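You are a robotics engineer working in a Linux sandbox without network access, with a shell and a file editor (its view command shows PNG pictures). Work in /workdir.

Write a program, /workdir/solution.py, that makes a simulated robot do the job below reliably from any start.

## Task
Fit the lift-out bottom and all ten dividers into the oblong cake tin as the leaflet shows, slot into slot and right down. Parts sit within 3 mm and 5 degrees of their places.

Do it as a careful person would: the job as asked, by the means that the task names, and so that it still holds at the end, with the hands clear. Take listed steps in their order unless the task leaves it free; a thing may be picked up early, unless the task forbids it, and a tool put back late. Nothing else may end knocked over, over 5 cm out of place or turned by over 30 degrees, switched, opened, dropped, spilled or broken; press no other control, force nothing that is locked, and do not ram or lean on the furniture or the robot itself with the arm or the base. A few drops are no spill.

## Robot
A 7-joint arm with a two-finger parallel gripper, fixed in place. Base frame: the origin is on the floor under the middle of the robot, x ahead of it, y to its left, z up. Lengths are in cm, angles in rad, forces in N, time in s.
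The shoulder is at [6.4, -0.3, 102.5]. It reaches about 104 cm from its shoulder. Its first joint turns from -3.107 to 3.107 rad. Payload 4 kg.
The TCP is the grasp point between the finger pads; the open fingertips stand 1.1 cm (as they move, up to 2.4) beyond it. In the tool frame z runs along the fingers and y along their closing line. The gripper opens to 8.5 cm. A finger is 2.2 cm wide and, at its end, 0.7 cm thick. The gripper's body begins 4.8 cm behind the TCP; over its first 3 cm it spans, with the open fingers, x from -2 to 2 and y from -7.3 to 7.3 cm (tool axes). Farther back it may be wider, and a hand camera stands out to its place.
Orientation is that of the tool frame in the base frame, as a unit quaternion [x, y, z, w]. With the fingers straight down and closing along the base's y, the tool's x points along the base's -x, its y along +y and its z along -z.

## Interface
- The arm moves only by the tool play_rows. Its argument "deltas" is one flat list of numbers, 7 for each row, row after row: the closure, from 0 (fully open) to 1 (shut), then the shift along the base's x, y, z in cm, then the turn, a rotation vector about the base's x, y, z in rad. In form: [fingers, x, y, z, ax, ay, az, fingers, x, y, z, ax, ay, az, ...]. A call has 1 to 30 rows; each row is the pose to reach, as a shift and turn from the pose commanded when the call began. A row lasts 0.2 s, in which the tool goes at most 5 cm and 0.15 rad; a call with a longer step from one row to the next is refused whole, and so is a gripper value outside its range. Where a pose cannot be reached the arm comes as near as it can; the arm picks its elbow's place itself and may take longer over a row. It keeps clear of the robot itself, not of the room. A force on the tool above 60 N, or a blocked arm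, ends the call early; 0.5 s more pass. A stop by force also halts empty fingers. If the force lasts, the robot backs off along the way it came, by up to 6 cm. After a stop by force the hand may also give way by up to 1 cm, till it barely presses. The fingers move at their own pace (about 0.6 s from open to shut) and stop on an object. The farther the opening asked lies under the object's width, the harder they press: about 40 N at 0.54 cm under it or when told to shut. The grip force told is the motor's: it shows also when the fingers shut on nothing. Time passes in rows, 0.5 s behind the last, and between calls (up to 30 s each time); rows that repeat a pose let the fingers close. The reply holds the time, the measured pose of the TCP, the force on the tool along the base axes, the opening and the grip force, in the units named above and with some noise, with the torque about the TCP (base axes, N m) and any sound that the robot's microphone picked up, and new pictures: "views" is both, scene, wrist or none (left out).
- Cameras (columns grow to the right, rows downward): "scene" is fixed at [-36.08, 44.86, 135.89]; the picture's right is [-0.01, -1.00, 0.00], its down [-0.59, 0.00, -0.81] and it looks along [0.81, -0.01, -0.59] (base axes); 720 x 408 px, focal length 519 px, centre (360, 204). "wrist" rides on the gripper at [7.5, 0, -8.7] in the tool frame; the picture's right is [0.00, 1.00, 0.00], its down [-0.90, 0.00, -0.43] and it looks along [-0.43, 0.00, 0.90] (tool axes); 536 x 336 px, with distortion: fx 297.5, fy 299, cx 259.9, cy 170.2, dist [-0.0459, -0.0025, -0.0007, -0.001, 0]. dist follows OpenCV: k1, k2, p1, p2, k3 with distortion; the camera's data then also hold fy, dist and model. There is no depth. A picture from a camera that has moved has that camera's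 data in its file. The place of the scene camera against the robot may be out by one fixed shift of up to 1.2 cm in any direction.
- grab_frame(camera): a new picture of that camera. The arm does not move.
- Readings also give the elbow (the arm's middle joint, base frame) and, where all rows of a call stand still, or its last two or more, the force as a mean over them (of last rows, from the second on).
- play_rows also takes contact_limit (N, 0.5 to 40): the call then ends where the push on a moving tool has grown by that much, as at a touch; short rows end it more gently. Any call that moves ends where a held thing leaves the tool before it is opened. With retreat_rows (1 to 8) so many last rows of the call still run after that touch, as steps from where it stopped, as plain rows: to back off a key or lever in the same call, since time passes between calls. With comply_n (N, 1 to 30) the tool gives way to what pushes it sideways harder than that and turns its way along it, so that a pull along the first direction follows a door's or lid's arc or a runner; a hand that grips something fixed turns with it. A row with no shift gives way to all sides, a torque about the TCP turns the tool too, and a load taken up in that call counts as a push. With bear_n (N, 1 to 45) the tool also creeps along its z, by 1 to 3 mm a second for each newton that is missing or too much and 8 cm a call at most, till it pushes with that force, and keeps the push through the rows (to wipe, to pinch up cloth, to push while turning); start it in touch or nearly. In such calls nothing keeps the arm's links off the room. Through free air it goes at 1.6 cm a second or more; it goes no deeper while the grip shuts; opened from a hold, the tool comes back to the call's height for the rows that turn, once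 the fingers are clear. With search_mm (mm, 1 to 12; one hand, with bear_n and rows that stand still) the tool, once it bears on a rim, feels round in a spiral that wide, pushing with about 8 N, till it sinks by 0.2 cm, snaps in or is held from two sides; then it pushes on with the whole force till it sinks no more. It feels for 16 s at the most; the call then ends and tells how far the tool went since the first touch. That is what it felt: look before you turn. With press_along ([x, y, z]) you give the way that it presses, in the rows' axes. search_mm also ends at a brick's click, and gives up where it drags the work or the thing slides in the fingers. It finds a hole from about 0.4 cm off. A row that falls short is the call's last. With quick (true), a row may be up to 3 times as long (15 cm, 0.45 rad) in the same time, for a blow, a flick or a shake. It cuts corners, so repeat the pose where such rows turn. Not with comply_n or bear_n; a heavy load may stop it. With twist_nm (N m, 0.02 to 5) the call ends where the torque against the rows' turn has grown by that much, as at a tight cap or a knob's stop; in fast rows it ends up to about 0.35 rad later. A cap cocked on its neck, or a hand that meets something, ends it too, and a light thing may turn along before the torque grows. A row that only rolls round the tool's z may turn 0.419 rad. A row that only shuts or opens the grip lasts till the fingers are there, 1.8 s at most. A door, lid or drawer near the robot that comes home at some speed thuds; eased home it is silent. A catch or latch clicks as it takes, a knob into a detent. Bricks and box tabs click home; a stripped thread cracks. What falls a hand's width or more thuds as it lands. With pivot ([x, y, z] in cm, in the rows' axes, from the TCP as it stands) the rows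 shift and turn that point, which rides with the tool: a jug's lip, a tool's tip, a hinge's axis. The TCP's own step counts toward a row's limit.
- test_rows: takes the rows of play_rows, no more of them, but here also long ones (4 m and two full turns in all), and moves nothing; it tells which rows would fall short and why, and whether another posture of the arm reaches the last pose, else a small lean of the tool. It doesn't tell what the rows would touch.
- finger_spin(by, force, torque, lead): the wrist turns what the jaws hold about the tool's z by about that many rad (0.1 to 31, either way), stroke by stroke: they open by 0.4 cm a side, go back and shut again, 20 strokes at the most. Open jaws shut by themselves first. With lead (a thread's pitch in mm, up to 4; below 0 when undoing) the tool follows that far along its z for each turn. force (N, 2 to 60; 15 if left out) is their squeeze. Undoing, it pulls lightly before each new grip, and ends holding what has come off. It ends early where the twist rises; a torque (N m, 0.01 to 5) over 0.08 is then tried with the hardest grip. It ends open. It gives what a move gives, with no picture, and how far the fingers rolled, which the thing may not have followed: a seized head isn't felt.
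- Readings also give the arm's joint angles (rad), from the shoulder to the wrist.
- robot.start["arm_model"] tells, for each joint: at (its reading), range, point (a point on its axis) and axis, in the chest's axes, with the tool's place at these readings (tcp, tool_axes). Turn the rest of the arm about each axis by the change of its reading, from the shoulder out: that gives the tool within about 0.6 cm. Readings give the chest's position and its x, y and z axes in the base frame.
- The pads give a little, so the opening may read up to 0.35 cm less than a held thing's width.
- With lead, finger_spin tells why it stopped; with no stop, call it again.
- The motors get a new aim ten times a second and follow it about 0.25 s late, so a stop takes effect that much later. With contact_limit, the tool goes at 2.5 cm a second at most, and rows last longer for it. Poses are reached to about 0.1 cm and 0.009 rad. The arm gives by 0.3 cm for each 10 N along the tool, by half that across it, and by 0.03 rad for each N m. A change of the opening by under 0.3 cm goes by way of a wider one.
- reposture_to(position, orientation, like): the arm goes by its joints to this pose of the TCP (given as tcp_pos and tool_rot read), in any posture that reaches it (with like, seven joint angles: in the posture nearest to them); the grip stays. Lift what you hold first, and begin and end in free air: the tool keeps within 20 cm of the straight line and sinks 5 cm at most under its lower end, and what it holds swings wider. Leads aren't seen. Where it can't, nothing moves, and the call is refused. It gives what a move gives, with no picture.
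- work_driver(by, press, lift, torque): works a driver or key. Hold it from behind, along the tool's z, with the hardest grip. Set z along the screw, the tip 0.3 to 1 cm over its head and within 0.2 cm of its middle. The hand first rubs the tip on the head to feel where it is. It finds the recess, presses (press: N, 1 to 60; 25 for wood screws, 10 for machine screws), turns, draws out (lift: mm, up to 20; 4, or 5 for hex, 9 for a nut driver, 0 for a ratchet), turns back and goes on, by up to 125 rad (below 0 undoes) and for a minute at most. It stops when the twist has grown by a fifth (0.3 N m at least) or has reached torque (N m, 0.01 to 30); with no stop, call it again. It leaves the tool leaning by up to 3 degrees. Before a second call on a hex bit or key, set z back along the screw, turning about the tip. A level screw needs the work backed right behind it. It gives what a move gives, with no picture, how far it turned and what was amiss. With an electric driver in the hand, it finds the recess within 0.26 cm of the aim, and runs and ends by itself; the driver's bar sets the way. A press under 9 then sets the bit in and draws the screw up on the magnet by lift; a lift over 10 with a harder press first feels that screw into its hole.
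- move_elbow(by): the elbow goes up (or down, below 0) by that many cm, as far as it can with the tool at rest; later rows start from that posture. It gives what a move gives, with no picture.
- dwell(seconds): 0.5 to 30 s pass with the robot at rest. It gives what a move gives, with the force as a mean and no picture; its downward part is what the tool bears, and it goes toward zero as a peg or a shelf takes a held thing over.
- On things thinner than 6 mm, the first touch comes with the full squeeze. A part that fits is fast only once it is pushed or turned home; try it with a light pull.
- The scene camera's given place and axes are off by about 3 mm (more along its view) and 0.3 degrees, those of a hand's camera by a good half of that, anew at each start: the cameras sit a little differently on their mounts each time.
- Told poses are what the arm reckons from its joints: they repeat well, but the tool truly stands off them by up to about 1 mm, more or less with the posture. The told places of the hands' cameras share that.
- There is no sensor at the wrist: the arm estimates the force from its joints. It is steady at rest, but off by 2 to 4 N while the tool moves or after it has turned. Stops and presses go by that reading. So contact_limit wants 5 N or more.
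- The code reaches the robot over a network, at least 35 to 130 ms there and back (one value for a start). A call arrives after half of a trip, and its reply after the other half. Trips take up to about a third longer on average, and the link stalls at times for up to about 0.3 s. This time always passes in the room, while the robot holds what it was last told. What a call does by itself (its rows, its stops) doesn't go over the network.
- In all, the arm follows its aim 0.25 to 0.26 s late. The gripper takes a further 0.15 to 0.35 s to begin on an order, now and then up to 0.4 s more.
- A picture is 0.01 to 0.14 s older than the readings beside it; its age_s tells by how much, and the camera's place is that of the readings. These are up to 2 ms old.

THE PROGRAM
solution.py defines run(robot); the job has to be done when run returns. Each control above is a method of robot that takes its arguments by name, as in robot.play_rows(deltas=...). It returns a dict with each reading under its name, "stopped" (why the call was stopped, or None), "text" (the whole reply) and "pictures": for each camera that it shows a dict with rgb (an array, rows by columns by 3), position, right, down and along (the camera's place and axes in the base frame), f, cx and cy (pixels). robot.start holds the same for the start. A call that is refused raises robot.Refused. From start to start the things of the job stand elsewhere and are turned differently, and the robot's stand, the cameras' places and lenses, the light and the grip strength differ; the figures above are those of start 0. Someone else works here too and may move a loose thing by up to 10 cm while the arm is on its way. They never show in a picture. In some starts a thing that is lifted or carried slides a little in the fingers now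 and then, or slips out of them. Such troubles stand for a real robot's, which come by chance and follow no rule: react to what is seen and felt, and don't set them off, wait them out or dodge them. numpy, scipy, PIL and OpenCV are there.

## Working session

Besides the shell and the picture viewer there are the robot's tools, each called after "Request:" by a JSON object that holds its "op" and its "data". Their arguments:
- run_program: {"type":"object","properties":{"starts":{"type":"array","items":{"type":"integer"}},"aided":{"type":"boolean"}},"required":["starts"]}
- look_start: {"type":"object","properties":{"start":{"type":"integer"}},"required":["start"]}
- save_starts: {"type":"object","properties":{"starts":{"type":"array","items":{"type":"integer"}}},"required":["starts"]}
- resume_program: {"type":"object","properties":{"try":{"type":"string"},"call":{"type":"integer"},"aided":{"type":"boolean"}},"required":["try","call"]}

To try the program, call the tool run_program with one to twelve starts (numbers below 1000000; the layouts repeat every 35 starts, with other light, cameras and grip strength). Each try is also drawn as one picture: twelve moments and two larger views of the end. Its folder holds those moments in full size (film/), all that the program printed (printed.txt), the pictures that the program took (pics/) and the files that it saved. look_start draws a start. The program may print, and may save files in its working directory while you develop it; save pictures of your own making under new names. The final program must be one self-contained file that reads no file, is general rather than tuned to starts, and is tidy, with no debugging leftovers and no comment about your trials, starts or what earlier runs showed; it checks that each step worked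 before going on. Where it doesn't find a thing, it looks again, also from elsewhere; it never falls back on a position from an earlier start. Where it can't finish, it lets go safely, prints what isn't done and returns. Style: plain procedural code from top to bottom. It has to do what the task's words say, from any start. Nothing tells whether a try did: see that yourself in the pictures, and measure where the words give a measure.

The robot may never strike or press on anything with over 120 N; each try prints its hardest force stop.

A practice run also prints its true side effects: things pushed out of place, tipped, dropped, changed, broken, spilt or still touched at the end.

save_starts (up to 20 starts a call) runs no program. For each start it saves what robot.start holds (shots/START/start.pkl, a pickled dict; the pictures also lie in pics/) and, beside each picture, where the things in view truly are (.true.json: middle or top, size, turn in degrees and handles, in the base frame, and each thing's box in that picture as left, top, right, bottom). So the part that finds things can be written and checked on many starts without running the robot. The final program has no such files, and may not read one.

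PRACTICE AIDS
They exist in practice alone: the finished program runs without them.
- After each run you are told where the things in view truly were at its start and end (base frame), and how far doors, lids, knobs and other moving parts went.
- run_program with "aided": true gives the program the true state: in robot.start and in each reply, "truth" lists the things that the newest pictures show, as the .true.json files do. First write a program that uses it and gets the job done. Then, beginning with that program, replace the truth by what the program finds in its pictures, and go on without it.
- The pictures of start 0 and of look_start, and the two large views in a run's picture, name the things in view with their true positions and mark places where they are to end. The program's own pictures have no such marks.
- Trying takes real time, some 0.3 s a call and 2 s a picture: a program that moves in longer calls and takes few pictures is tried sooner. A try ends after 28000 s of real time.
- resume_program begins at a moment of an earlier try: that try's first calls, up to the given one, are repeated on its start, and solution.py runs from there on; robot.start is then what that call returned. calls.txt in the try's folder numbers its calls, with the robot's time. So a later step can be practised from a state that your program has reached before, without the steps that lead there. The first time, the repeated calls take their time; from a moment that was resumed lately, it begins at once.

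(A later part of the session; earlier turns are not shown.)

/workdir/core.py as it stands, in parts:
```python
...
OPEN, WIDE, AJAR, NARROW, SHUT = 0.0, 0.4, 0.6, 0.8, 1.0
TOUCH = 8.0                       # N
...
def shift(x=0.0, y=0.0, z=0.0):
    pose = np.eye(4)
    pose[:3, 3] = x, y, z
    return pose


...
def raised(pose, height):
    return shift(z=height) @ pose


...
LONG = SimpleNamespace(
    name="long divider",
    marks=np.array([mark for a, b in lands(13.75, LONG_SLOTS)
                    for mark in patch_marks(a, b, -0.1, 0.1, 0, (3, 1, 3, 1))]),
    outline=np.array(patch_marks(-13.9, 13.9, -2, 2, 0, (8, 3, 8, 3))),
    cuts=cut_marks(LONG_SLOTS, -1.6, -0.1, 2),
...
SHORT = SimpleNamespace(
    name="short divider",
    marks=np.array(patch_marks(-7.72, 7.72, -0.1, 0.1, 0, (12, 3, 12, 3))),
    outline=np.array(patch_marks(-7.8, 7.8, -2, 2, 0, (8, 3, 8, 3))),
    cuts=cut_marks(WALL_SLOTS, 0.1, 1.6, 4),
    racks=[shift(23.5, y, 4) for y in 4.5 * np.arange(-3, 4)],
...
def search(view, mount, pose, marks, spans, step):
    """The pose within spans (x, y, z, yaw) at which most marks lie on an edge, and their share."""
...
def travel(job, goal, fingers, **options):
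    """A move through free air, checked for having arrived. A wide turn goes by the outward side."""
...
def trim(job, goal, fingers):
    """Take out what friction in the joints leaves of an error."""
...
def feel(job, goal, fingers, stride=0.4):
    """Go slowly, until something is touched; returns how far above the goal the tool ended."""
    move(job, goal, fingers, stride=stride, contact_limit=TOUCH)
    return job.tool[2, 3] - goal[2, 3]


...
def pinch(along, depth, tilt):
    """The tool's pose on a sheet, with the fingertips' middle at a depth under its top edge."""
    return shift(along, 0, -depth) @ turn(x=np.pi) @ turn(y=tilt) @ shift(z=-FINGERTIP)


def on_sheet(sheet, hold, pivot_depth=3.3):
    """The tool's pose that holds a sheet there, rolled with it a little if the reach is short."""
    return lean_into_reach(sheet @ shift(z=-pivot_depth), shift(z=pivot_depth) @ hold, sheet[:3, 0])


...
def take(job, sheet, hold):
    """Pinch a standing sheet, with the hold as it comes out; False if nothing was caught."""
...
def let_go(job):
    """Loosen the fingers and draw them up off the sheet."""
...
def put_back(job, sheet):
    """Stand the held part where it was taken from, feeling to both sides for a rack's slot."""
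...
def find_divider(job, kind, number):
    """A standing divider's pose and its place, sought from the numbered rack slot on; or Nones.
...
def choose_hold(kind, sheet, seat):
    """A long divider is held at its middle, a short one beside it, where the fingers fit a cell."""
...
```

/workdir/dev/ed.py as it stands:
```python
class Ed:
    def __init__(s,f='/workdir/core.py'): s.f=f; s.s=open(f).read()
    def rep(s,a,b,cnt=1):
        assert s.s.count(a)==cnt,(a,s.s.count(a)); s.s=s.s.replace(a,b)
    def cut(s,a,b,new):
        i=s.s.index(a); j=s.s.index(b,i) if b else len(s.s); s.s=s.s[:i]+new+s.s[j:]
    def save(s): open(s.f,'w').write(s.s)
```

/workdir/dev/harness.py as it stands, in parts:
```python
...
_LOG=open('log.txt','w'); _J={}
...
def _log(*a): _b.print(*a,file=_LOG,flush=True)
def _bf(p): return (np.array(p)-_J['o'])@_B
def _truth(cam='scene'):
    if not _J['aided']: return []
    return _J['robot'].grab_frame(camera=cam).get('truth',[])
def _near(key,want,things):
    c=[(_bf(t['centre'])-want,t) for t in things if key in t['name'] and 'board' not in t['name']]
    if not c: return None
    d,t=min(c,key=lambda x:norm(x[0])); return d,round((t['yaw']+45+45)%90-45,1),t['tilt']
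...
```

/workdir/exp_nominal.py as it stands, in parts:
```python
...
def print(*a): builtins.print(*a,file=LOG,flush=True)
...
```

Request:
{"op": "run_program", "data": {"starts": [17,25], "aided": true}}

```text
start 17: the program did not end by itself; ended at 135 s after 61 calls; force stops 0; side effects: none; picture: runs/058_start17/film.png
truly, at the start (base frame, cm): lift-out bottom middle [42.8, 30.1, 77.1], turned -45.0 degrees; long divider middle [30.9, 56.1, 76.2], turned 45.0 degrees; long divider middle [33.9, 53.1, 76.2], turned 45.0 degrees; long divider middle [36.8, 50.1, 76.2], turned 45.0 degrees; short divider middle [59.0, 8.8, 76.2], turned -45.0 degrees; short divider middle [62.2, 12.0, 76.2], turned -45.0 degrees; short divider middle [65.4, 15.2, 76.2], turned -45.0 degrees; short divider middle [68.6, 18.4, 76.2], turned -45.0 degrees; short divider middle [71.8, 21.6, 76.2], turned -45.0 degrees; short divider middle [75.0, 24.7, 76.2], turned -45.0 degrees; short divider middle [78.1, 27.9, 76.2], turned -45.0 degrees; divider board middle [52.0, 35.0, 74.3], turned -45.0 degrees; oblong cake tin middle [55.7, 43.0, 76.4], turned -45.0 degrees
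truly, at the end (base frame, cm): lift-out bottom middle [42.8, 30.1, 77.1], turned -45.0 degrees; long divider middle [30.9, 56.1, 76.2], turned 45.0 degrees; long divider middle [33.9, 53.1, 76.2], turned 45.0 degrees; long divider middle [36.8, 50.1, 76.2], turned 45.0 degrees; short divider middle [59.0, 8.8, 76.2], turned -45.0 degrees; short divider middle [62.0, 11.8, 77.6], turned -45.0 degrees; short divider middle [65.4, 15.2, 76.2], turned -45.0 degrees; short divider middle [68.6, 18.4, 76.2], turned -45.0 degrees; short divider middle [71.8, 21.6, 76.2], turned -45.0 degrees; short divider middle [75.0, 24.7, 76.2], turned -45.0 degrees; short divider middle [78.1, 27.9, 76.2], turned -45.0 degrees; folded maroon t-shirt middle [85.4, 4.4, 76.1], turned -44.0 degrees; folded grey t-shirt middle [85.7, 5.3, 74.0], turned -46.0 degrees; divider board middle [52.0, 35.0, 74.3], turned -45.0 degrees; oblong cake tin middle [55.7, 43.0, 76.4], turned -45.0 degrees

start 25: the program did not end by itself; ended at 131 s after 62 calls; force stops 0; side effects: none; picture: runs/058_start25/film.png
truly, at the start (base frame, cm): lift-out bottom middle [39.2, 26.5, 77.1], turned -45.0 degrees; long divider middle [27.4, 52.5, 76.2], turned 45.0 degrees; long divider middle [30.3, 49.6, 76.2], turned 45.0 degrees; long divider middle [33.3, 46.6, 76.2], turned 45.0 degrees; short divider middle [55.5, 5.3, 76.2], turned -45.0 degrees; short divider middle [58.7, 8.5, 76.2], turned -45.0 degrees; short divider middle [61.9, 11.7, 76.2], turned -45.0 degrees; short divider middle [65.1, 14.8, 76.2], turned -45.0 degrees; short divider middle [68.2, 18.0, 76.2], turned -45.0 degrees; short divider middle [71.4, 21.2, 76.2], turned -45.0 degrees; short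 divider middle [74.6, 24.4, 76.2], turned -45.0 degrees; divider board middle [48.4, 31.5, 74.3], turned -45.0 degrees; oblong cake tin middle [52.2, 39.5, 76.4], turned -45.0 degrees
truly, at the end (base frame, cm): lift-out bottom middle [39.2, 26.5, 77.1], turned -45.0 degrees; long divider middle [27.4, 52.5, 76.2], turned 45.0 degrees; long divider middle [30.3, 49.6, 76.2], turned 45.0 degrees; long divider middle [33.3, 46.6, 76.2], turned 45.0 degrees; short divider middle [55.5, 5.3, 76.2], turned -45.0 degrees; short divider middle [60.0, 9.8, 75.7], turned -45.0 degrees; short divider middle [61.9, 11.7, 76.2], turned -45.0 degrees; short divider middle [65.1, 14.8, 76.2], turned -45.0 degrees; short divider middle [68.2, 18.0, 76.2], turned -45.0 degrees; short divider middle [71.4, 21.2, 76.2], turned -45.0 degrees; short divider middle [74.6, 24.4, 76.2], turned -45.0 degrees; folded maroon t-shirt middle [81.8, 0.8, 76.1], turned -44.0 degrees; folded grey t-shirt middle [82.1, 1.8, 74.0], turned -46.0 degrees; divider board middle [48.4, 31.5, 74.3], turned -45.0 degrees; oblong cake tin middle [52.2, 39.5, 76.4], turned -45.0 degrees
```

```bash
cd /workdir && for d in $(ls -dt runs/*_start* | head -2); do echo == $d; grep -E "STAND|RETURN|REFUSED|APPROACH|PUTBACK|SLIP" $d/log.txt | cut -c1-120; done
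```

```text
== runs/058_start17
STAND 12 61.5
  APPROACH True [ -4.91 -26.85 131.41] [ 0.00 -0.00  0.01  0.00 -0.01 -0.00  0.00] None
REFUSED reposture_to it found no way there; nothing moved
REFUSED reposture_to it found no way there; nothing moved
  APPROACH True [ 11.89 -39.87 135.41] [-0.03  0.00 -0.04 -0.00  0.02  0.02 -0.00] None
REFUSED reposture_to it found no way there; nothing moved
REFUSED reposture_to it found no way there; nothing moved
  APPROACH True [ 12.11 -26.22 122.80] [-0.01  0.00 -0.02 -0.01  0.02  0.01 -0.00] None
RETURN True
REFUSED reposture_to it found no way there; nothing moved
REFUSED reposture_to it found no way there; nothing moved
  APPROACH True [ 12.03 -39.88 135.28] [-0.04  0.00 -0.05 -0.00  0.01  0.02  0.00] None
REFUSED reposture_to it found no way there; nothing moved
REFUSED reposture_to it found no way there; nothing moved
  APPROACH True [ 12.18 -26.16 122.61] [-0.01  0.01 -0.02 -0.02  0.02  0.01 -0.01] None
RETURN True
  PUTBACK call 61
== runs/058_start25
STAND 12 56.5
  APPROACH True [ -4.80 -21.84 131.42] [ 0.00  0.01  0.02 -0.02 -0.01  0.01  0.01] None
REFUSED reposture_to it found no way there; nothing moved
REFUSED reposture_to it found no way there; nothing moved
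  APPROACH True [ 11.99 -37.48 136.58] [-0.03 -0.00 -0.04 -0.00  0.01  0.02 -0.01] None
REFUSED reposture_to it found no way there; nothing moved
REFUSED reposture_to it found no way there; nothing moved
  APPROACH True [ 11.76 -24.54 127.50] [-0.01  0.00 -0.01 -0.01  0.01  0.01  0.00] None
RETURN True
REFUSED reposture_to it found no way there; nothing moved
REFUSED reposture_to it found no way there; nothing moved
  APPROACH True [ 12.05 -37.57 136.59] [-0.03 -0.00 -0.04 -0.00  0.01  0.02  0.01] None
REFUSED reposture_to it found no way there; nothing moved
REFUSED reposture_to it found no way there; nothing moved
  APPROACH True [ 11.55 -24.62 127.70] [-0.00 -0.00  0.00  0.00 -0.01 -0.00  0.00] None
RETURN True
  PUTBACK call 62
```

```bash
cd /workdir && for d in runs/058_start17 runs/058_start25 runs/057_start24; do echo == $d; grep -E "found|take|TIN" $d/log.txt | grep -v REFUSED | cut -c1-120;  tac $d/log.txt | sed '/RETURN/q' | tac | cut -c1-100; done
```

```text
== runs/058_start17
TIN [-3.17  8.27 78.56  0.27] agree 0.89 mount [-0.06 -0.08  0.21 -0.41 -0.11 -0.00]
  found sh [23.43 -8.95 78.16  0.20]  agree 1.00
  take [23.43 -8.95 78.16  0.20] [-0.05 -0.00  0.00] call 14 ff 32.2
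RETURN True
    . 42 101.5 [28.13  1.44 93.76] e [-0.02 -0.04  0.00] [ 5 -4 -3] F [-1  0  0] op 0.2 
    . 43 104.5 [23.35 -9.01 88.28] e [-0.01 -0.10  0.02] [0 1 4] F [-1  1  1] op 0.2 
    . 44 106.4 [23.34 -8.92 83.20] e [-0.02 -0.01 -0.06] [0 1 4] F [ 0 -1  2] op 0.2 
    . 45 108.9 [23.42 -8.83 80.67] e [0.06 0.08 1.41] [2 6 6] F [-1  0  0] op 0.2 stopped in row 9: 
    . 46 110.3 [23.29 -8.80 83.27] e [-0.07 -0.04  0.01] [-4 -1 -3] F [-1  1 -2] op 0.2 
    . 47 111.4 [23.30 -8.79 83.19] e [-0.06 -0.03 -0.07] [ 3 -7 -3] F [-1  1 -2] op 0.2 
    . 48 112.5 [23.35 -8.70 83.31] e [-0.01  0.06  0.05] [-4 -1 -3] F [-2  0 -2] op 0.2 
    . 49 115.1 [23.43 -8.71 80.68] e [0.08 0.04 1.42] [-2  4 -1] F [0 0 0] op 0.2 stopped in row 10:
    . 50 116.6 [23.28 -9.11 83.27] e [-0.08 -0.05  0.01] [ 4  0 -1] F [ 1  1 -2] op 0.2 
    . 51 117.7 [23.33 -9.03 83.25] e [-0.03  0.03 -0.01] [-1 -8 -2] F [ 1  1 -1] op 0.2 
    . 52 120.2 [23.40 -9.05 80.65] e [0.04 0.01 1.39] [ 0 -4 -2] F [0 1 0] op 0.2 stopped in row 9: 
    . 53 121.7 [23.31 -8.65 83.26] e [-0.04 -0.04 -0.00] [ 1 10  1] F [0 1 0] op 0.2 
    . 54 122.7 [23.32 -8.67 83.26] e [-0.04 -0.06 -0.00] [ 2 -5  1] F [0 0 0] op 0.2 
    . 55 123.8 [23.36 -8.59 83.28] e [0.01 0.02 0.02] [-4  1  1] F [ 0 -1  0] op 0.2 
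    . 56 126.5 [23.38 -8.53 80.68] e [0.02 0.08 1.42] [-6 -6 -1] F [-1  0  1] op 0.2 stopped in row 
    . 57 127.9 [23.33 -9.28 83.24] e [-0.03 -0.07 -0.02] [ 6  8 -1] F [ 0  1 -2] op 0.2 
    . 58 129.0 [23.39 -9.22 83.21] e [ 0.03 -0.02 -0.05] [ 2  2 -1] F [ 0  2 -1] op 0.2 
    . 59 131.4 [23.40 -9.17 80.69] e [0.04 0.03 1.43] [ 3  0 -1] F [-1  0  2] op 0.2 stopped in row 
    . 60 133.3 [23.35 -9.27 80.68] e [-0.05 -0.09 -0.01] [-2 -1  6] F [-1  0  1] op 1.2 
    . 61 134.5 [23.38 -9.22 83.46] e [ 0.01  0.01 -0.02] [-1  0  3] F [ 0 -1 -1] op 1.2 
  PUTBACK call 61
== runs/058_start25
TIN [-3.06  8.31 78.58  0.09] agree 0.88 mount [-0.23  0.04 -0.08  0.12  0.34  0.00]
  found sh [23.50 -8.95 78.18 -0.15]  agree 0.97
  take [23.50 -8.95 78.18 -0.15] [-0.01  0.05  0.00] call 14 ff 27.7
RETURN True
    . 42 97.7 [28.46  1.77 93.77] e [ 0.01  0.00 -0.01] [ 1  3 -2] F [-1  0 -1] op 0.2 
    . 43 100.7 [23.39 -8.96 88.33] e [-0.07 -0.01  0.10] [-4 -6 -2] F [-1 -3 -2] op 0.2 
    . 44 102.5 [23.50 -8.94 83.22] e [ 0.04  0.01 -0.01] [-3 -3  7] F [-1 -3 -2] op 0.2 
    . 45 103.5 [23.52 -8.95 83.21] e [ 0.06 -0.00 -0.02] [ 0  5 -2] F [-1 -2 -2] op 0.2 
    . 46 104.5 [23.51 -8.94 83.21] e [ 0.05  0.01 -0.02] [ 0  5 -2] F [ 0 -2 -2] op 0.2 
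    . 47 106.9 [23.43 -8.90 80.67] e [-0.02  0.04  1.44] [ 6 -4  0] F [0 0 2] op 0.2 stopped in row 
    . 48 108.4 [23.45 -8.88 83.24] e [-0.01 -0.08  0.01] [-2  0  0] F [-1 -1  1] op 0.2 
    . 49 109.5 [23.44 -8.88 83.20] e [-0.02 -0.09 -0.03] [-4  1  0] F [ 0 -1  1] op 0.2 
    . 50 110.5 [23.40 -8.73 83.21] e [-0.05  0.06 -0.02] [-4  1  0] F [-1 -1  1] op 0.2 
    . 51 111.5 [23.48 -8.78 83.21] e [ 0.03  0.01 -0.02] [-2  0  0] F [-1 -1  1] op 0.2 
    . 52 114.0 [23.48 -8.76 80.67] e [0.03 0.04 1.44] [ 3 -3  0] F [ 0  0 -1] op 0.2 stopped in row 
    . 53 115.4 [23.45 -9.05 83.23] e [-0.00  0.04  0.00] [-2  0  0] F [ 0  0 -1] op 0.2 
    . 54 118.0 [23.45 -9.05 80.68] e [-0.01  0.05  1.45] [-2  0  0] F [1 3 2] op 0.2 stopped in row 
    . 55 119.3 [23.48 -8.74 83.23] e [ 0.03 -0.10  0.00] [-2  0  0] F [2 1 0] op 0.2 
    . 56 120.5 [23.45 -8.58 83.17] e [-0.01  0.07 -0.06] [9 4 0] F [2 0 1] op 0.2 
    . 57 121.5 [23.45 -8.68 83.21] e [-0.01 -0.03 -0.02] [4 2 2] F [2 1 0] op 0.2 
    . 58 123.9 [23.50 -8.69 80.66] e [ 0.04 -0.04  1.43] [-1 -2  2] F [-1 -1  1] op 0.2 stopped in r
    . 59 125.3 [23.43 -9.22 83.22] e [-0.02  0.03 -0.01] [-1 -2  2] F [-1  0 -2] op 0.2 
    . 60 127.7 [23.45 -9.22 80.67] e [-0.01  0.03  1.44] [-1 -2  2] F [ 0 -1  1] op 0.2 stopped in r
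    . 61 129.7 [23.45 -9.21 80.67] e [0.01 0.01 0.00] [0 0 0] F [ 0 -1  0] op 1.21 
    . 62 130.9 [23.45 -9.24 83.50] e [ 0.00 -0.03 -0.02] [0 0 0] F [1 0 2] op 1.21 
  PUTBACK call 62
== runs/057_start24
TIN [-3.06  8.20 78.59  0.12] agree 0.96 mount [-0.23  0.09  0.18  0.20  0.61 -0.00]
  found sh [23.46 -9.04 78.19 -0.18]  agree 0.87
  take [23.46 -9.04 78.19 -0.18] [ 0.01  0.01 -0.00] call 14 ff 26.7
RETURN True
    . 34 99.0 [28.46  1.60 93.69] e [ 0.01 -0.07 -0.10] [ 4 -5 -5] F [-1  1  1] op 0.22 
    . 35 102.0 [23.48 -9.02 88.31] e [-0.00  0.02  0.03] [-1 -4 -1] F [0 0 1] op 0.22 
    . 36 103.8 [23.45 -9.09 83.23] e [-0.04 -0.05 -0.05] [-1 -4 -1] F [-1  1  2] op 0.22 
    . 37 106.7 [23.54 -9.05 79.33] e [ 0.05 -0.01  0.05] [-5  0 -1] F [0 0 0] op 0.22 
    . 38 108.5 [23.54 -9.05 79.33] e [ 0.05 -0.01  0.05] [-5  0 -1] F [ 0  0 -1] op 1.19 
    . 39 109.7 [23.51 -9.07 82.15] e [-0.01 -0.02  0.03] [-2  0  0] F [0 0 0] op 1.19 
  PUTBACK call 39
```

```bash
cd /workdir && python3 - <<'EOF'
import glob,re
for f in sorted(glob.glob('runs/04[0-8]_start*/log.txt'))+sorted(glob.glob('runs/05[78]_start*/log.txt')):
    L=open(f).read().split('\n'); out=[]
    for i,l in enumerate(L):
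        if 'PUTBACK' in l:
            j=i-1; pr=[]
            while j>0 and L[j].startswith('    .'):
                m=re.search(r'\[\s*(\S+)\s+(\S+)\s+(\S+)\] e \[\s*(\S+)\s+(\S+)\s+(\S+)\]',L[j])
                if 'stopped' in L[j]: pr.append(float(m[6]))
                j-=1
            m=re.search(r'\[\s*(\S+)\s+(\S+)\s+(\S+)\]',L[i-2])
            out.append(('L' if float(m[1])<0 else 'S')+str(sum(p>.9 for p in pr)))
    if out: print(f[5:-8],' '.join(out),end=' | ')
EOF
```

```text
040_start0 L2 L0 | 040_start10 L5 L5 | 040_start12 L0 L0 L0 S0 S0 S0 S0 | 040_start13 L0 | 040_start22 L0 L5 | 040_start6 L5 L5 L5 L5 | 041_start0 L2 | 041_start10 L0 | 041_start13 L0 L4 L0 S5 S5 S2 | 041_start19 L2 L0 | 041_start22 S2 S2 | 041_start6 L1 L1 | 046_start0 L0 L0 S0 S0 | 046_start10 L5 L1 S0 S0 S0 | 046_start19 L0 S5 S2 | 046_start21 L0 | 046_start22 L0 L0 L5 | 046_start6 L1 L1 L1 S2 | 047_start2 L5 L0 S0 S0 S0 | 047_start27 L5 L1 L5 S2 | 048_start21 L2 L0 S5 S0 | 048_start24 L0 L5 L0 S0 | 057_start2 S5 | 057_start21 S5 | 057_start24 S0 | 058_start17 S5 | 058_start25 S5 | 
```

```bash
cd /workdir && python3 - <<'EOF'
from PIL import Image
import glob
f=sorted(glob.glob('runs/050_start126/pics/*_wrist.png'))
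W=Image.new('RGB',(1608,504))
W.paste(Image.open(f[-2]).crop((268,0,536,168)).resize((804,504),Image.LANCZOS),(0,0))
W.paste(Image.open(f[-2]).resize((804,504),Image.LANCZOS),(804,0))
W.save('dev/m.png'); print(f[-2])
EOF
cp core.py dev/core_v7b.py
```

```text
runs/050_start126/pics/219_wrist.png
```

View /workdir/dev/m.png

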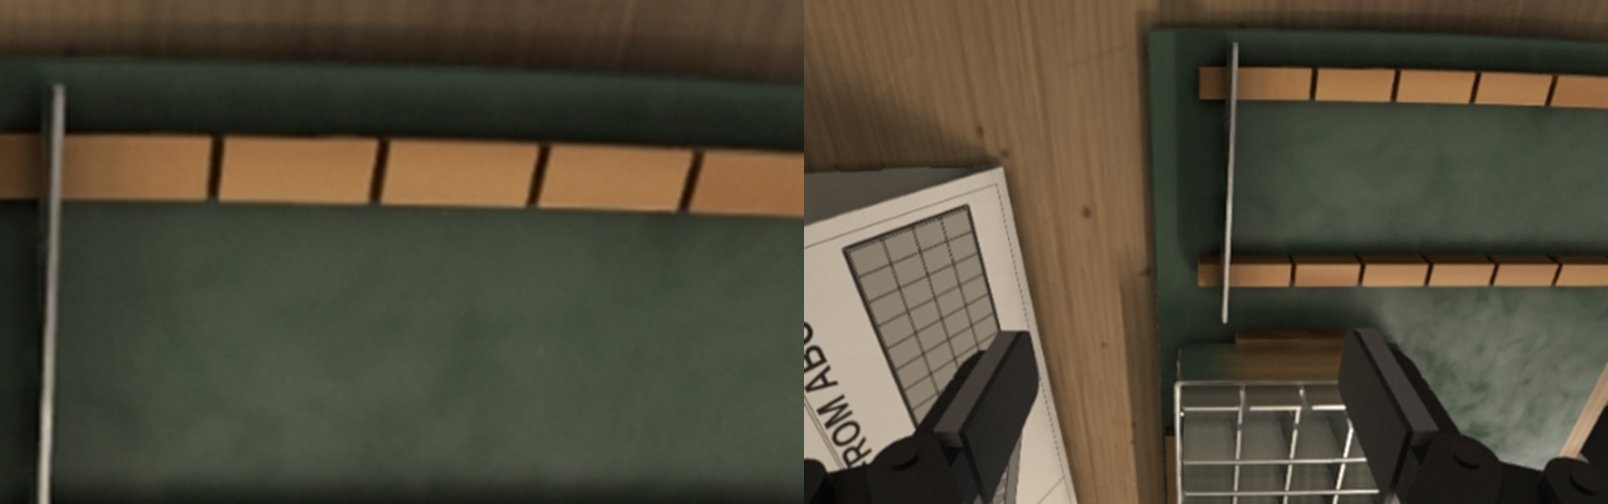

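```bash
cd /workdir && cat > dev/edit28.py <<'EOF'
import sys
sys.path.insert(0, 'dev')
from ed import Ed
e = Ed()
e.cut('def put_back(job, sheet):', '# ---------------------------------------------------------------- the tin', '''def put_back(job, sheet):
    """Stand the held part where it was taken from, feeling round for a rack's slot if need be."""
    above = on_sheet(raised(sheet, 4), job.hold)
    travel(job, on_sheet(raised(sheet, 9), job.hold), SHUT, stride=1.2)
    travel(job, above, SHUT, stride=1.2)
    trim(job, above, SHUT)
    if feel(job, on_sheet(sheet, job.hold), SHUT) > 0.9:
        move(job, job.aim, SHUT, bear_n=TOUCH, search_mm=5, press_along=[0, 0, -1])
        job.aim = job.tool
    let_go(job)


''')
e.save()
EOF
python3 dev/edit28.py; cat > dev/e14.py <<'EOF'

def fit_bottom(job):
    rng = np.random.default_rng(int(abs(job.tin[0, 3] * 1e4)))
    for kind, n in [(SHORT, 1)] * 2 + [(SHORT, 2)] * 2 + [(LONG, 1)] * 3 + [(LONG, 0)] * 2:
        sheet, home = find_divider(job, kind, n)
        if sheet is None: continue
        try:
            if not take(job, sheet, pinch(0, 1.3, 0) if rng.random() < .7 else choose_hold(kind, sheet, sheet)): continue
            travel(job, on_sheet(raised(sheet, 8), job.hold), SHUT, stride=1.5)
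            dy = rng.uniform(-.3, .3); t = job.reading['t']
            put_back(job, home @ shift(y=dy))
        except Slipped:
            move(job, raised(job.aim, 3), NARROW); _log('RES slip'); continue
        _log('RES', kind.name[:2], 'dy %.2f' % dy, 't %.0f' % (job.reading['t'] - t), _near(kind.name, _bf(home[:3, 3]) - [0, 0, 2], _truth()))
    import os; _LOG.flush(); os._exit(3)
_m3 = move
def move(job, goal, fingers, **k):
    _m3(job, goal, fingers, **k)
    if 'search_mm' in k: _log('SEARCH', job.reading['stopped'], '|', [l for l in job.reading['text'].split('\n') if 'sank' in l or 'felt' in l or 'touch' in l][:1])
EOF
cat core.py dev/harness.py dev/e14.py > solution.py
```

```text
(no output)
```

Request:
{"op": "run_program", "data": {"starts": [17,25,27], "aided": true}}

```text
start 17: the program did not end by itself; ended at 281 s after 126 calls; force stops 0; side effects: none; picture: runs/059_start17/film.png
truly, at the start (base frame, cm): lift-out bottom middle [42.8, 30.1, 77.1], turned -45.0 degrees; long divider middle [30.9, 56.1, 76.2], turned 45.0 degrees; long divider middle [33.9, 53.1, 76.2], turned 45.0 degrees; long divider middle [36.8, 50.1, 76.2], turned 45.0 degrees; short divider middle [59.0, 8.8, 76.2], turned -45.0 degrees; short divider middle [62.2, 12.0, 76.2], turned -45.0 degrees; short divider middle [65.4, 15.2, 76.2], turned -45.0 degrees; short divider middle [68.6, 18.4, 76.2], turned -45.0 degrees; short divider middle [71.8, 21.6, 76.2], turned -45.0 degrees; short divider middle [75.0, 24.7, 76.2], turned -45.0 degrees; short divider middle [78.1, 27.9, 76.2], turned -45.0 degrees; divider board middle [52.0, 35.0, 74.3], turned -45.0 degrees; oblong cake tin middle [55.7, 43.0, 76.4], turned -45.0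 degrees
truly, at the end (base frame, cm): lift-out bottom middle [42.8, 30.1, 77.1], turned -45.0 degrees; long divider middle [30.9, 56.1, 76.2], turned 45.0 degrees; long divider middle [33.9, 53.1, 76.2], turned 45.0 degrees; long divider middle [37.0, 50.1, 77.1], turned 45.0 degrees; short divider middle [59.0, 8.8, 76.2], turned -45.0 degrees; short divider middle [62.3, 11.9, 76.2], turned -45.0 degrees; short divider middle [65.4, 15.1, 76.2], turned -45.0 degrees; short divider middle [68.6, 18.4, 76.2], turned -45.0 degrees; short divider middle [71.8, 21.6, 76.2], turned -45.0 degrees; short divider middle [75.0, 24.7, 76.2], turned -45.0 degrees; short divider middle [78.1, 27.9, 76.2], turned -45.0 degrees; oblong cake tin middle [55.7, 43.0, 76.4], turned -45.0 degrees; divider board middle [52.0, 35.0, 74.3], turned -45.0 degrees; green t-shirt middle [17.4, 65.5, 76.0], its own corners (two of the hem, then the upper outer ends) [[15.7, 70.1, 73.6], [16.9, 64.0, 76.1], [17.5, 78.1, 73.6], [9.4, 61.7, 73.5]], the middle of its top edge [30.0, 66.7, 73.7], 20% lying open; wash tray middle [26.3, 74.4, 75.5], turned -45.0 degrees; orange t-shirt middle [35.2, 83.3, 76.0], its own corners (two of the hem, then the upper outer ends) [[36.9, 78.6, 73.6], [35.7, 84.7, 76.1], [35.2, 70.7, 73.6], [43.2, 87.0, 73.5]], the middle of its top edge [22.7, 82.1, 73.7], 20% lying open

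start 25: the program did not end by itself; ended at 249 s after 120 calls; force stops 0; side effects: none; picture: runs/059_start25/film.png
truly, at the start (base frame, cm): lift-out bottom middle [39.2, 26.5, 77.1], turned -45.0 degrees; long divider middle [27.4, 52.5, 76.2], turned 45.0 degrees; long divider middle [30.3, 49.6, 76.2], turned 45.0 degrees; long divider middle [33.3, 46.6, 76.2], turned 45.0 degrees; short divider middle [55.5, 5.3, 76.2], turned -45.0 degrees; short divider middle [58.7, 8.5, 76.2], turned -45.0 degrees; short divider middle [61.9, 11.7, 76.2], turned -45.0 degrees; short divider middle [65.1, 14.8, 76.2], turned -45.0 degrees; short divider middle [68.2, 18.0, 76.2], turned -45.0 degrees; short divider middle [71.4, 21.2, 76.2], turned -45.0 degrees; short divider middle [74.6, 24.4, 76.2], turned -45.0 degrees; divider board middle [48.4, 31.5, 74.3], turned -45.0 degrees; oblong cake tin middle [52.2, 39.5, 76.4], turned -45.0 degrees
truly, at the end (base frame, cm): lift-out bottom middle [39.2, 26.5, 77.1], turned -45.0 degrees; long divider middle [27.5, 52.5, 77.1], turned 45.0 degrees; long divider middle [31.9, 48.4, 75.7], turned 45.0 degrees; long divider middle [33.1, 46.5, 76.2], turned 45.0 degrees; short divider middle [55.5, 5.3, 76.2], turned -45.0 degrees; short divider middle [58.9, 8.5, 76.2], turned -45.0 degrees; short divider middle [61.9, 11.5, 76.2], turned -45.0 degrees; short divider middle [65.1, 14.8, 76.2], turned -45.0 degrees; short divider middle [68.2, 18.0, 76.2], turned -45.0 degrees; short divider middle [71.4, 21.2, 76.2], turned -45.0 degrees; short divider middle [74.6, 24.4, 76.2], turned -45.0 degrees; green t-shirt middle [13.9, 61.9, 76.0], its own corners (two of the hem, then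 the upper outer ends) [[12.2, 66.6, 73.6], [13.4, 60.5, 76.1], [13.9, 74.5, 73.6], [5.9, 58.2, 73.5]], the middle of its top edge [26.4, 63.2, 73.7], 20% lying open; wash tray middle [22.8, 70.9, 75.5], turned -45.0 degrees; orange t-shirt middle [31.7, 79.8, 76.0], its own corners (two of the hem, then the upper outer ends) [[33.4, 75.1, 73.6], [32.2, 81.2, 76.1], [31.6, 67.2, 73.6], [39.7, 83.5, 73.5]], the middle of its top edge [19.1, 78.6, 73.7], 20% lying open; oblong cake tin middle [52.2, 39.5, 76.4], turned -45.0 degrees; divider board middle [48.4, 31.5, 74.3], turned -45.0 degrees
A part has slipped out of the fingers.

start 27: the program did not end by itself; ended at 250 s after 121 calls; force stops 0; side effects: none; picture: runs/059_start27/film.png
truly, at the start (base frame, cm): lift-out bottom middle [42.8, 37.1, 77.1], turned -45.0 degrees; long divider middle [30.9, 63.1, 76.2], turned 45.0 degrees; long divider middle [33.9, 60.2, 76.2], turned 45.0 degrees; long divider middle [36.8, 57.2, 76.2], turned 45.0 degrees; short divider middle [59.0, 15.9, 76.2], turned -45.0 degrees; short divider middle [62.2, 19.1, 76.2], turned -45.0 degrees; short divider middle [65.4, 22.3, 76.2], turned -45.0 degrees; short divider middle [68.6, 25.5, 76.2], turned -45.0 degrees; short divider middle [71.8, 28.6, 76.2], turned -45.0 degrees; short divider middle [75.0, 31.8, 76.2], turned -45.0 degrees; short divider middle [78.1, 35.0, 76.2], turned -45.0 degrees; divider board middle [52.0, 42.1, 74.3], turned -45.0 degrees
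truly, at the end (base frame, cm): lift-out bottom middle [42.8, 37.1, 77.1], turned -45.0 degrees; long divider middle [30.9, 63.1, 76.2], turned 45.0 degrees; long divider middle [34.0, 60.3, 76.2], turned 45.0 degrees; long divider middle [36.5, 56.9, 76.2], turned 45.0 degrees; short divider middle [59.0, 15.9, 76.2], turned -45.0 degrees; short divider middle [62.2, 19.1, 76.2], turned -45.0 degrees; short divider middle [65.1, 22.5, 76.2], turned -45.0 degrees; short divider middle [68.6, 25.5, 76.2], turned -45.0 degrees; short divider middle [71.8, 28.6, 76.2], turned -45.0 degrees; short divider middle [75.0, 31.8, 76.2], turned -45.0 degrees; short divider middle [78.1, 35.0, 76.2], turned -45.0 degrees; oblong cake tin middle [55.7, 50.1, 76.4], turned -45.0 degrees; divider board middle [52.0, 42.1, 74.3], turned -45.0 degrees; green t-shirt middle [17.4, 72.5, 76.0], its own corners (two of the hem, then the upper outer ends) [[15.7, 77.2, 73.6], [16.9, 71.1, 76.1], [17.5, 85.1, 73.6], [9.4, 68.8, 73.5]], the middle of its top edge [30.0, 73.8, 73.7], 20% lying open; wash tray middle [26.3, 81.5, 75.5], turned -45.0 degrees; orange t-shirt middle [35.2, 90.4, 76.0], its own corners (two of the hem, then the upper outer ends) [[36.9, 85.7, 73.6], [35.7, 91.8, 76.1], [35.2, 77.8, 73.6], [43.2, 94.1, 73.5]], the middle of its top edge [22.7, 89.2, 73.7], 20% lying open
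```

```bash
cd /workdir && for d in $(ls -dt runs/*_start* | head -3); do echo == $d; grep -E "RES|SEARCH|REFUSED|SLIP" $d/log.txt | cut -c1-210; done
```

```text
== runs/059_start17
SEARCH stopped in row 2: it sank and bears again, or is held from two sides; the commanded pose is now the measured one | ['the tool went since the first touch: [-0.18, -0.11, -1.4]']
RES sh dy -0.02 t 14 (array([ 0.08, -0.15,  0.04]), 0.0, 0)
SEARCH stopped in row 2: it sank and bears again, or is held from two sides; the commanded pose is now the measured one | ['the tool went since the first touch: [-0.2, -0.21, -1.4]']
RES sh dy 0.06 t 16 (array([ 0.23, -0.15,  0.04]), 0.0, 0)
SEARCH stopped in row 2: it sank and bears again, or is held from two sides; the commanded pose is now the measured one | ['the tool went since the first touch: [-0.36, -0.35, -1.41]']
RES sh dy 0.29 t 18 (array([ 0.11, -0.12,  0.04]), 0.0, 0)
SEARCH stopped in row 2: it sank and bears again, or is held from two sides; the commanded pose is now the measured one | ['the tool went since the first touch: [-0.16, -0.31, -1.4]']
RES sh dy 0.03 t 14 (array([ 0.18, -0.19,  0.04]), 0.0, 0)
RES lo dy -0.01 t 9 (array([0.09, 0.24, 0.04]), 0.0, 0)
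SEARCH stopped in row 2: it sank and bears again, or is held from two sides; the commanded pose is now the measured one | ['the tool went since the first touch: [0.3, -0.37, -1.41]']
RES lo dy 0.28 t 18 (array([ 0.23, -0.04,  0.04]), 0.0, 0)
SEARCH stopped in row 2: it sank and bears again, or is held from two sides; the commanded pose is now the measured one | ['the tool went since the first touch: [0.37, -0.25, -1.41]']
RES lo dy 0.22 t 19 (array([0.16, 0.17, 0.04]), 0.0, 0)
SEARCH stopped in row 2: it sank and bears again, or is held from two sides; the commanded pose is now the measured one | ['the tool went since the first touch: [-0.06, -0.28, -1.39]']
RES lo dy 0.04 t 17 (array([ 0.13, -0.21,  0.04]), 0.0, 0)
RES lo dy 0.00 t 9 (array([0.27, 0.22, 0.94]), 0.0, 8)
== runs/059_start27
SEARCH stopped in row 2: it sank and bears again, or is held from two sides; the commanded pose is now the measured one | ['the tool went since the first touch: [-0.23, -0.37, -1.41]']
RES sh dy 0.25 t 15 (array([ 0.08, -0.08,  0.08]), 0.0, 0)
RES sh dy -0.03 t 9 (array([-0.13, -0.01,  0.08]), 0.0, 0)
RES sh dy -0.15 t 9 (array([-0.04, -0.05,  0.08]), 0.0, 0)
SEARCH stopped in row 2: it sank and bears again, or is held from two sides; the commanded pose is now the measured one | ['the tool went since the first touch: [-0.54, -0.03, -1.4]']
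RES sh dy 0.19 t 13 (array([-0.47, -0.05,  0.08]), 0.0, 0)
SEARCH stopped in row 2: it sank and bears again, or is held from two sides; the commanded pose is now the measured one | ['the tool went since the first touch: [0.06, -0.17, -1.4]']
RES lo dy 0.14 t 13 (array([0.01, 0.07, 0.08]), 0.0, 0)
RES lo dy 0.05 t 9 (array([-0.07,  0.14,  0.08]), 0.0, 0)
RES lo dy 0.14 t 12 (array([-0.07,  0.42,  0.08]), 0.0, 0)
SEARCH stopped in row 2: it sank and bears again, or is held from two sides; the commanded pose is now the measured one | ['the tool went since the first touch: [0.03, 0.14, -0.52]']
RES lo dy -0.06 t 15 (array([-0.16,  0.26,  0.98]), 0.0, 8)
SEARCH stopped in row 2: it sank and bears again, or is held from two sides; the commanded pose is now the measured one | ['the tool went since the first touch: [-0.37, 0.01, -1.4]']
RES lo dy -0.11 t 14 (array([-0.09, -0.24,  0.08]), 0.0, 0)
== runs/059_start25
SEARCH stopped in row 2: it sank and bears again, or is held from two sides; the commanded pose is now the measured one | ['the tool went since the first touch: [-0.26, -0.34, -1.4]']
RES sh dy 0.21 t 16 (array([ 0.08, -0.10,  0.02]), 0.0, 0)
SEARCH stopped in row 2: it sank and bears again, or is held from two sides; the commanded pose is now the measured one | ['the tool went since the first touch: [0.0, -0.05, -1.37]']
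RES sh dy -0.16 t 13 (array([0.15, 0.11, 0.02]), 0.0, 5)
RES sh dy -0.10 t 9 (array([-0.06, -0.08,  0.02]), 0.0, 0)
RES sh dy -0.15 t 9 (array([ 0.15, -0.15,  0.02]), 0.0, 0)
SEARCH stopped in row 2: it sank and bears again, or is held from two sides; the commanded pose is now the measured one | ['the tool went since the first touch: [-0.16, -0.36, -0.53]']
RES lo dy 0.19 t 12 (array([-0.10, -0.19,  0.92]), 0.0, 4)
RES lo dy 0.23 t 9 (array([-0.31,  0.44,  1.42]), 0.0, 0)
SLIP call 88 t 191.4 since grip 2.0 tcp [-25.94   0.45  88.15] stopped in row 7: the held thing left the tool; the commanded pose is now the measured one
RES slip
SEARCH stopped in row 2: it sank and bears again, or is held from two sides; the commanded pose is now the measured one | ['the tool went since the first touch: [-0.41, 0.04, -1.4]']
RES lo dy -0.28 t 14 (array([-0.05, -0.20,  0.02]), 0.0, 0)
RES lo dy 0.04 t 11 (array([0.14, 0.10, 0.92]), 0.0, 8)
```

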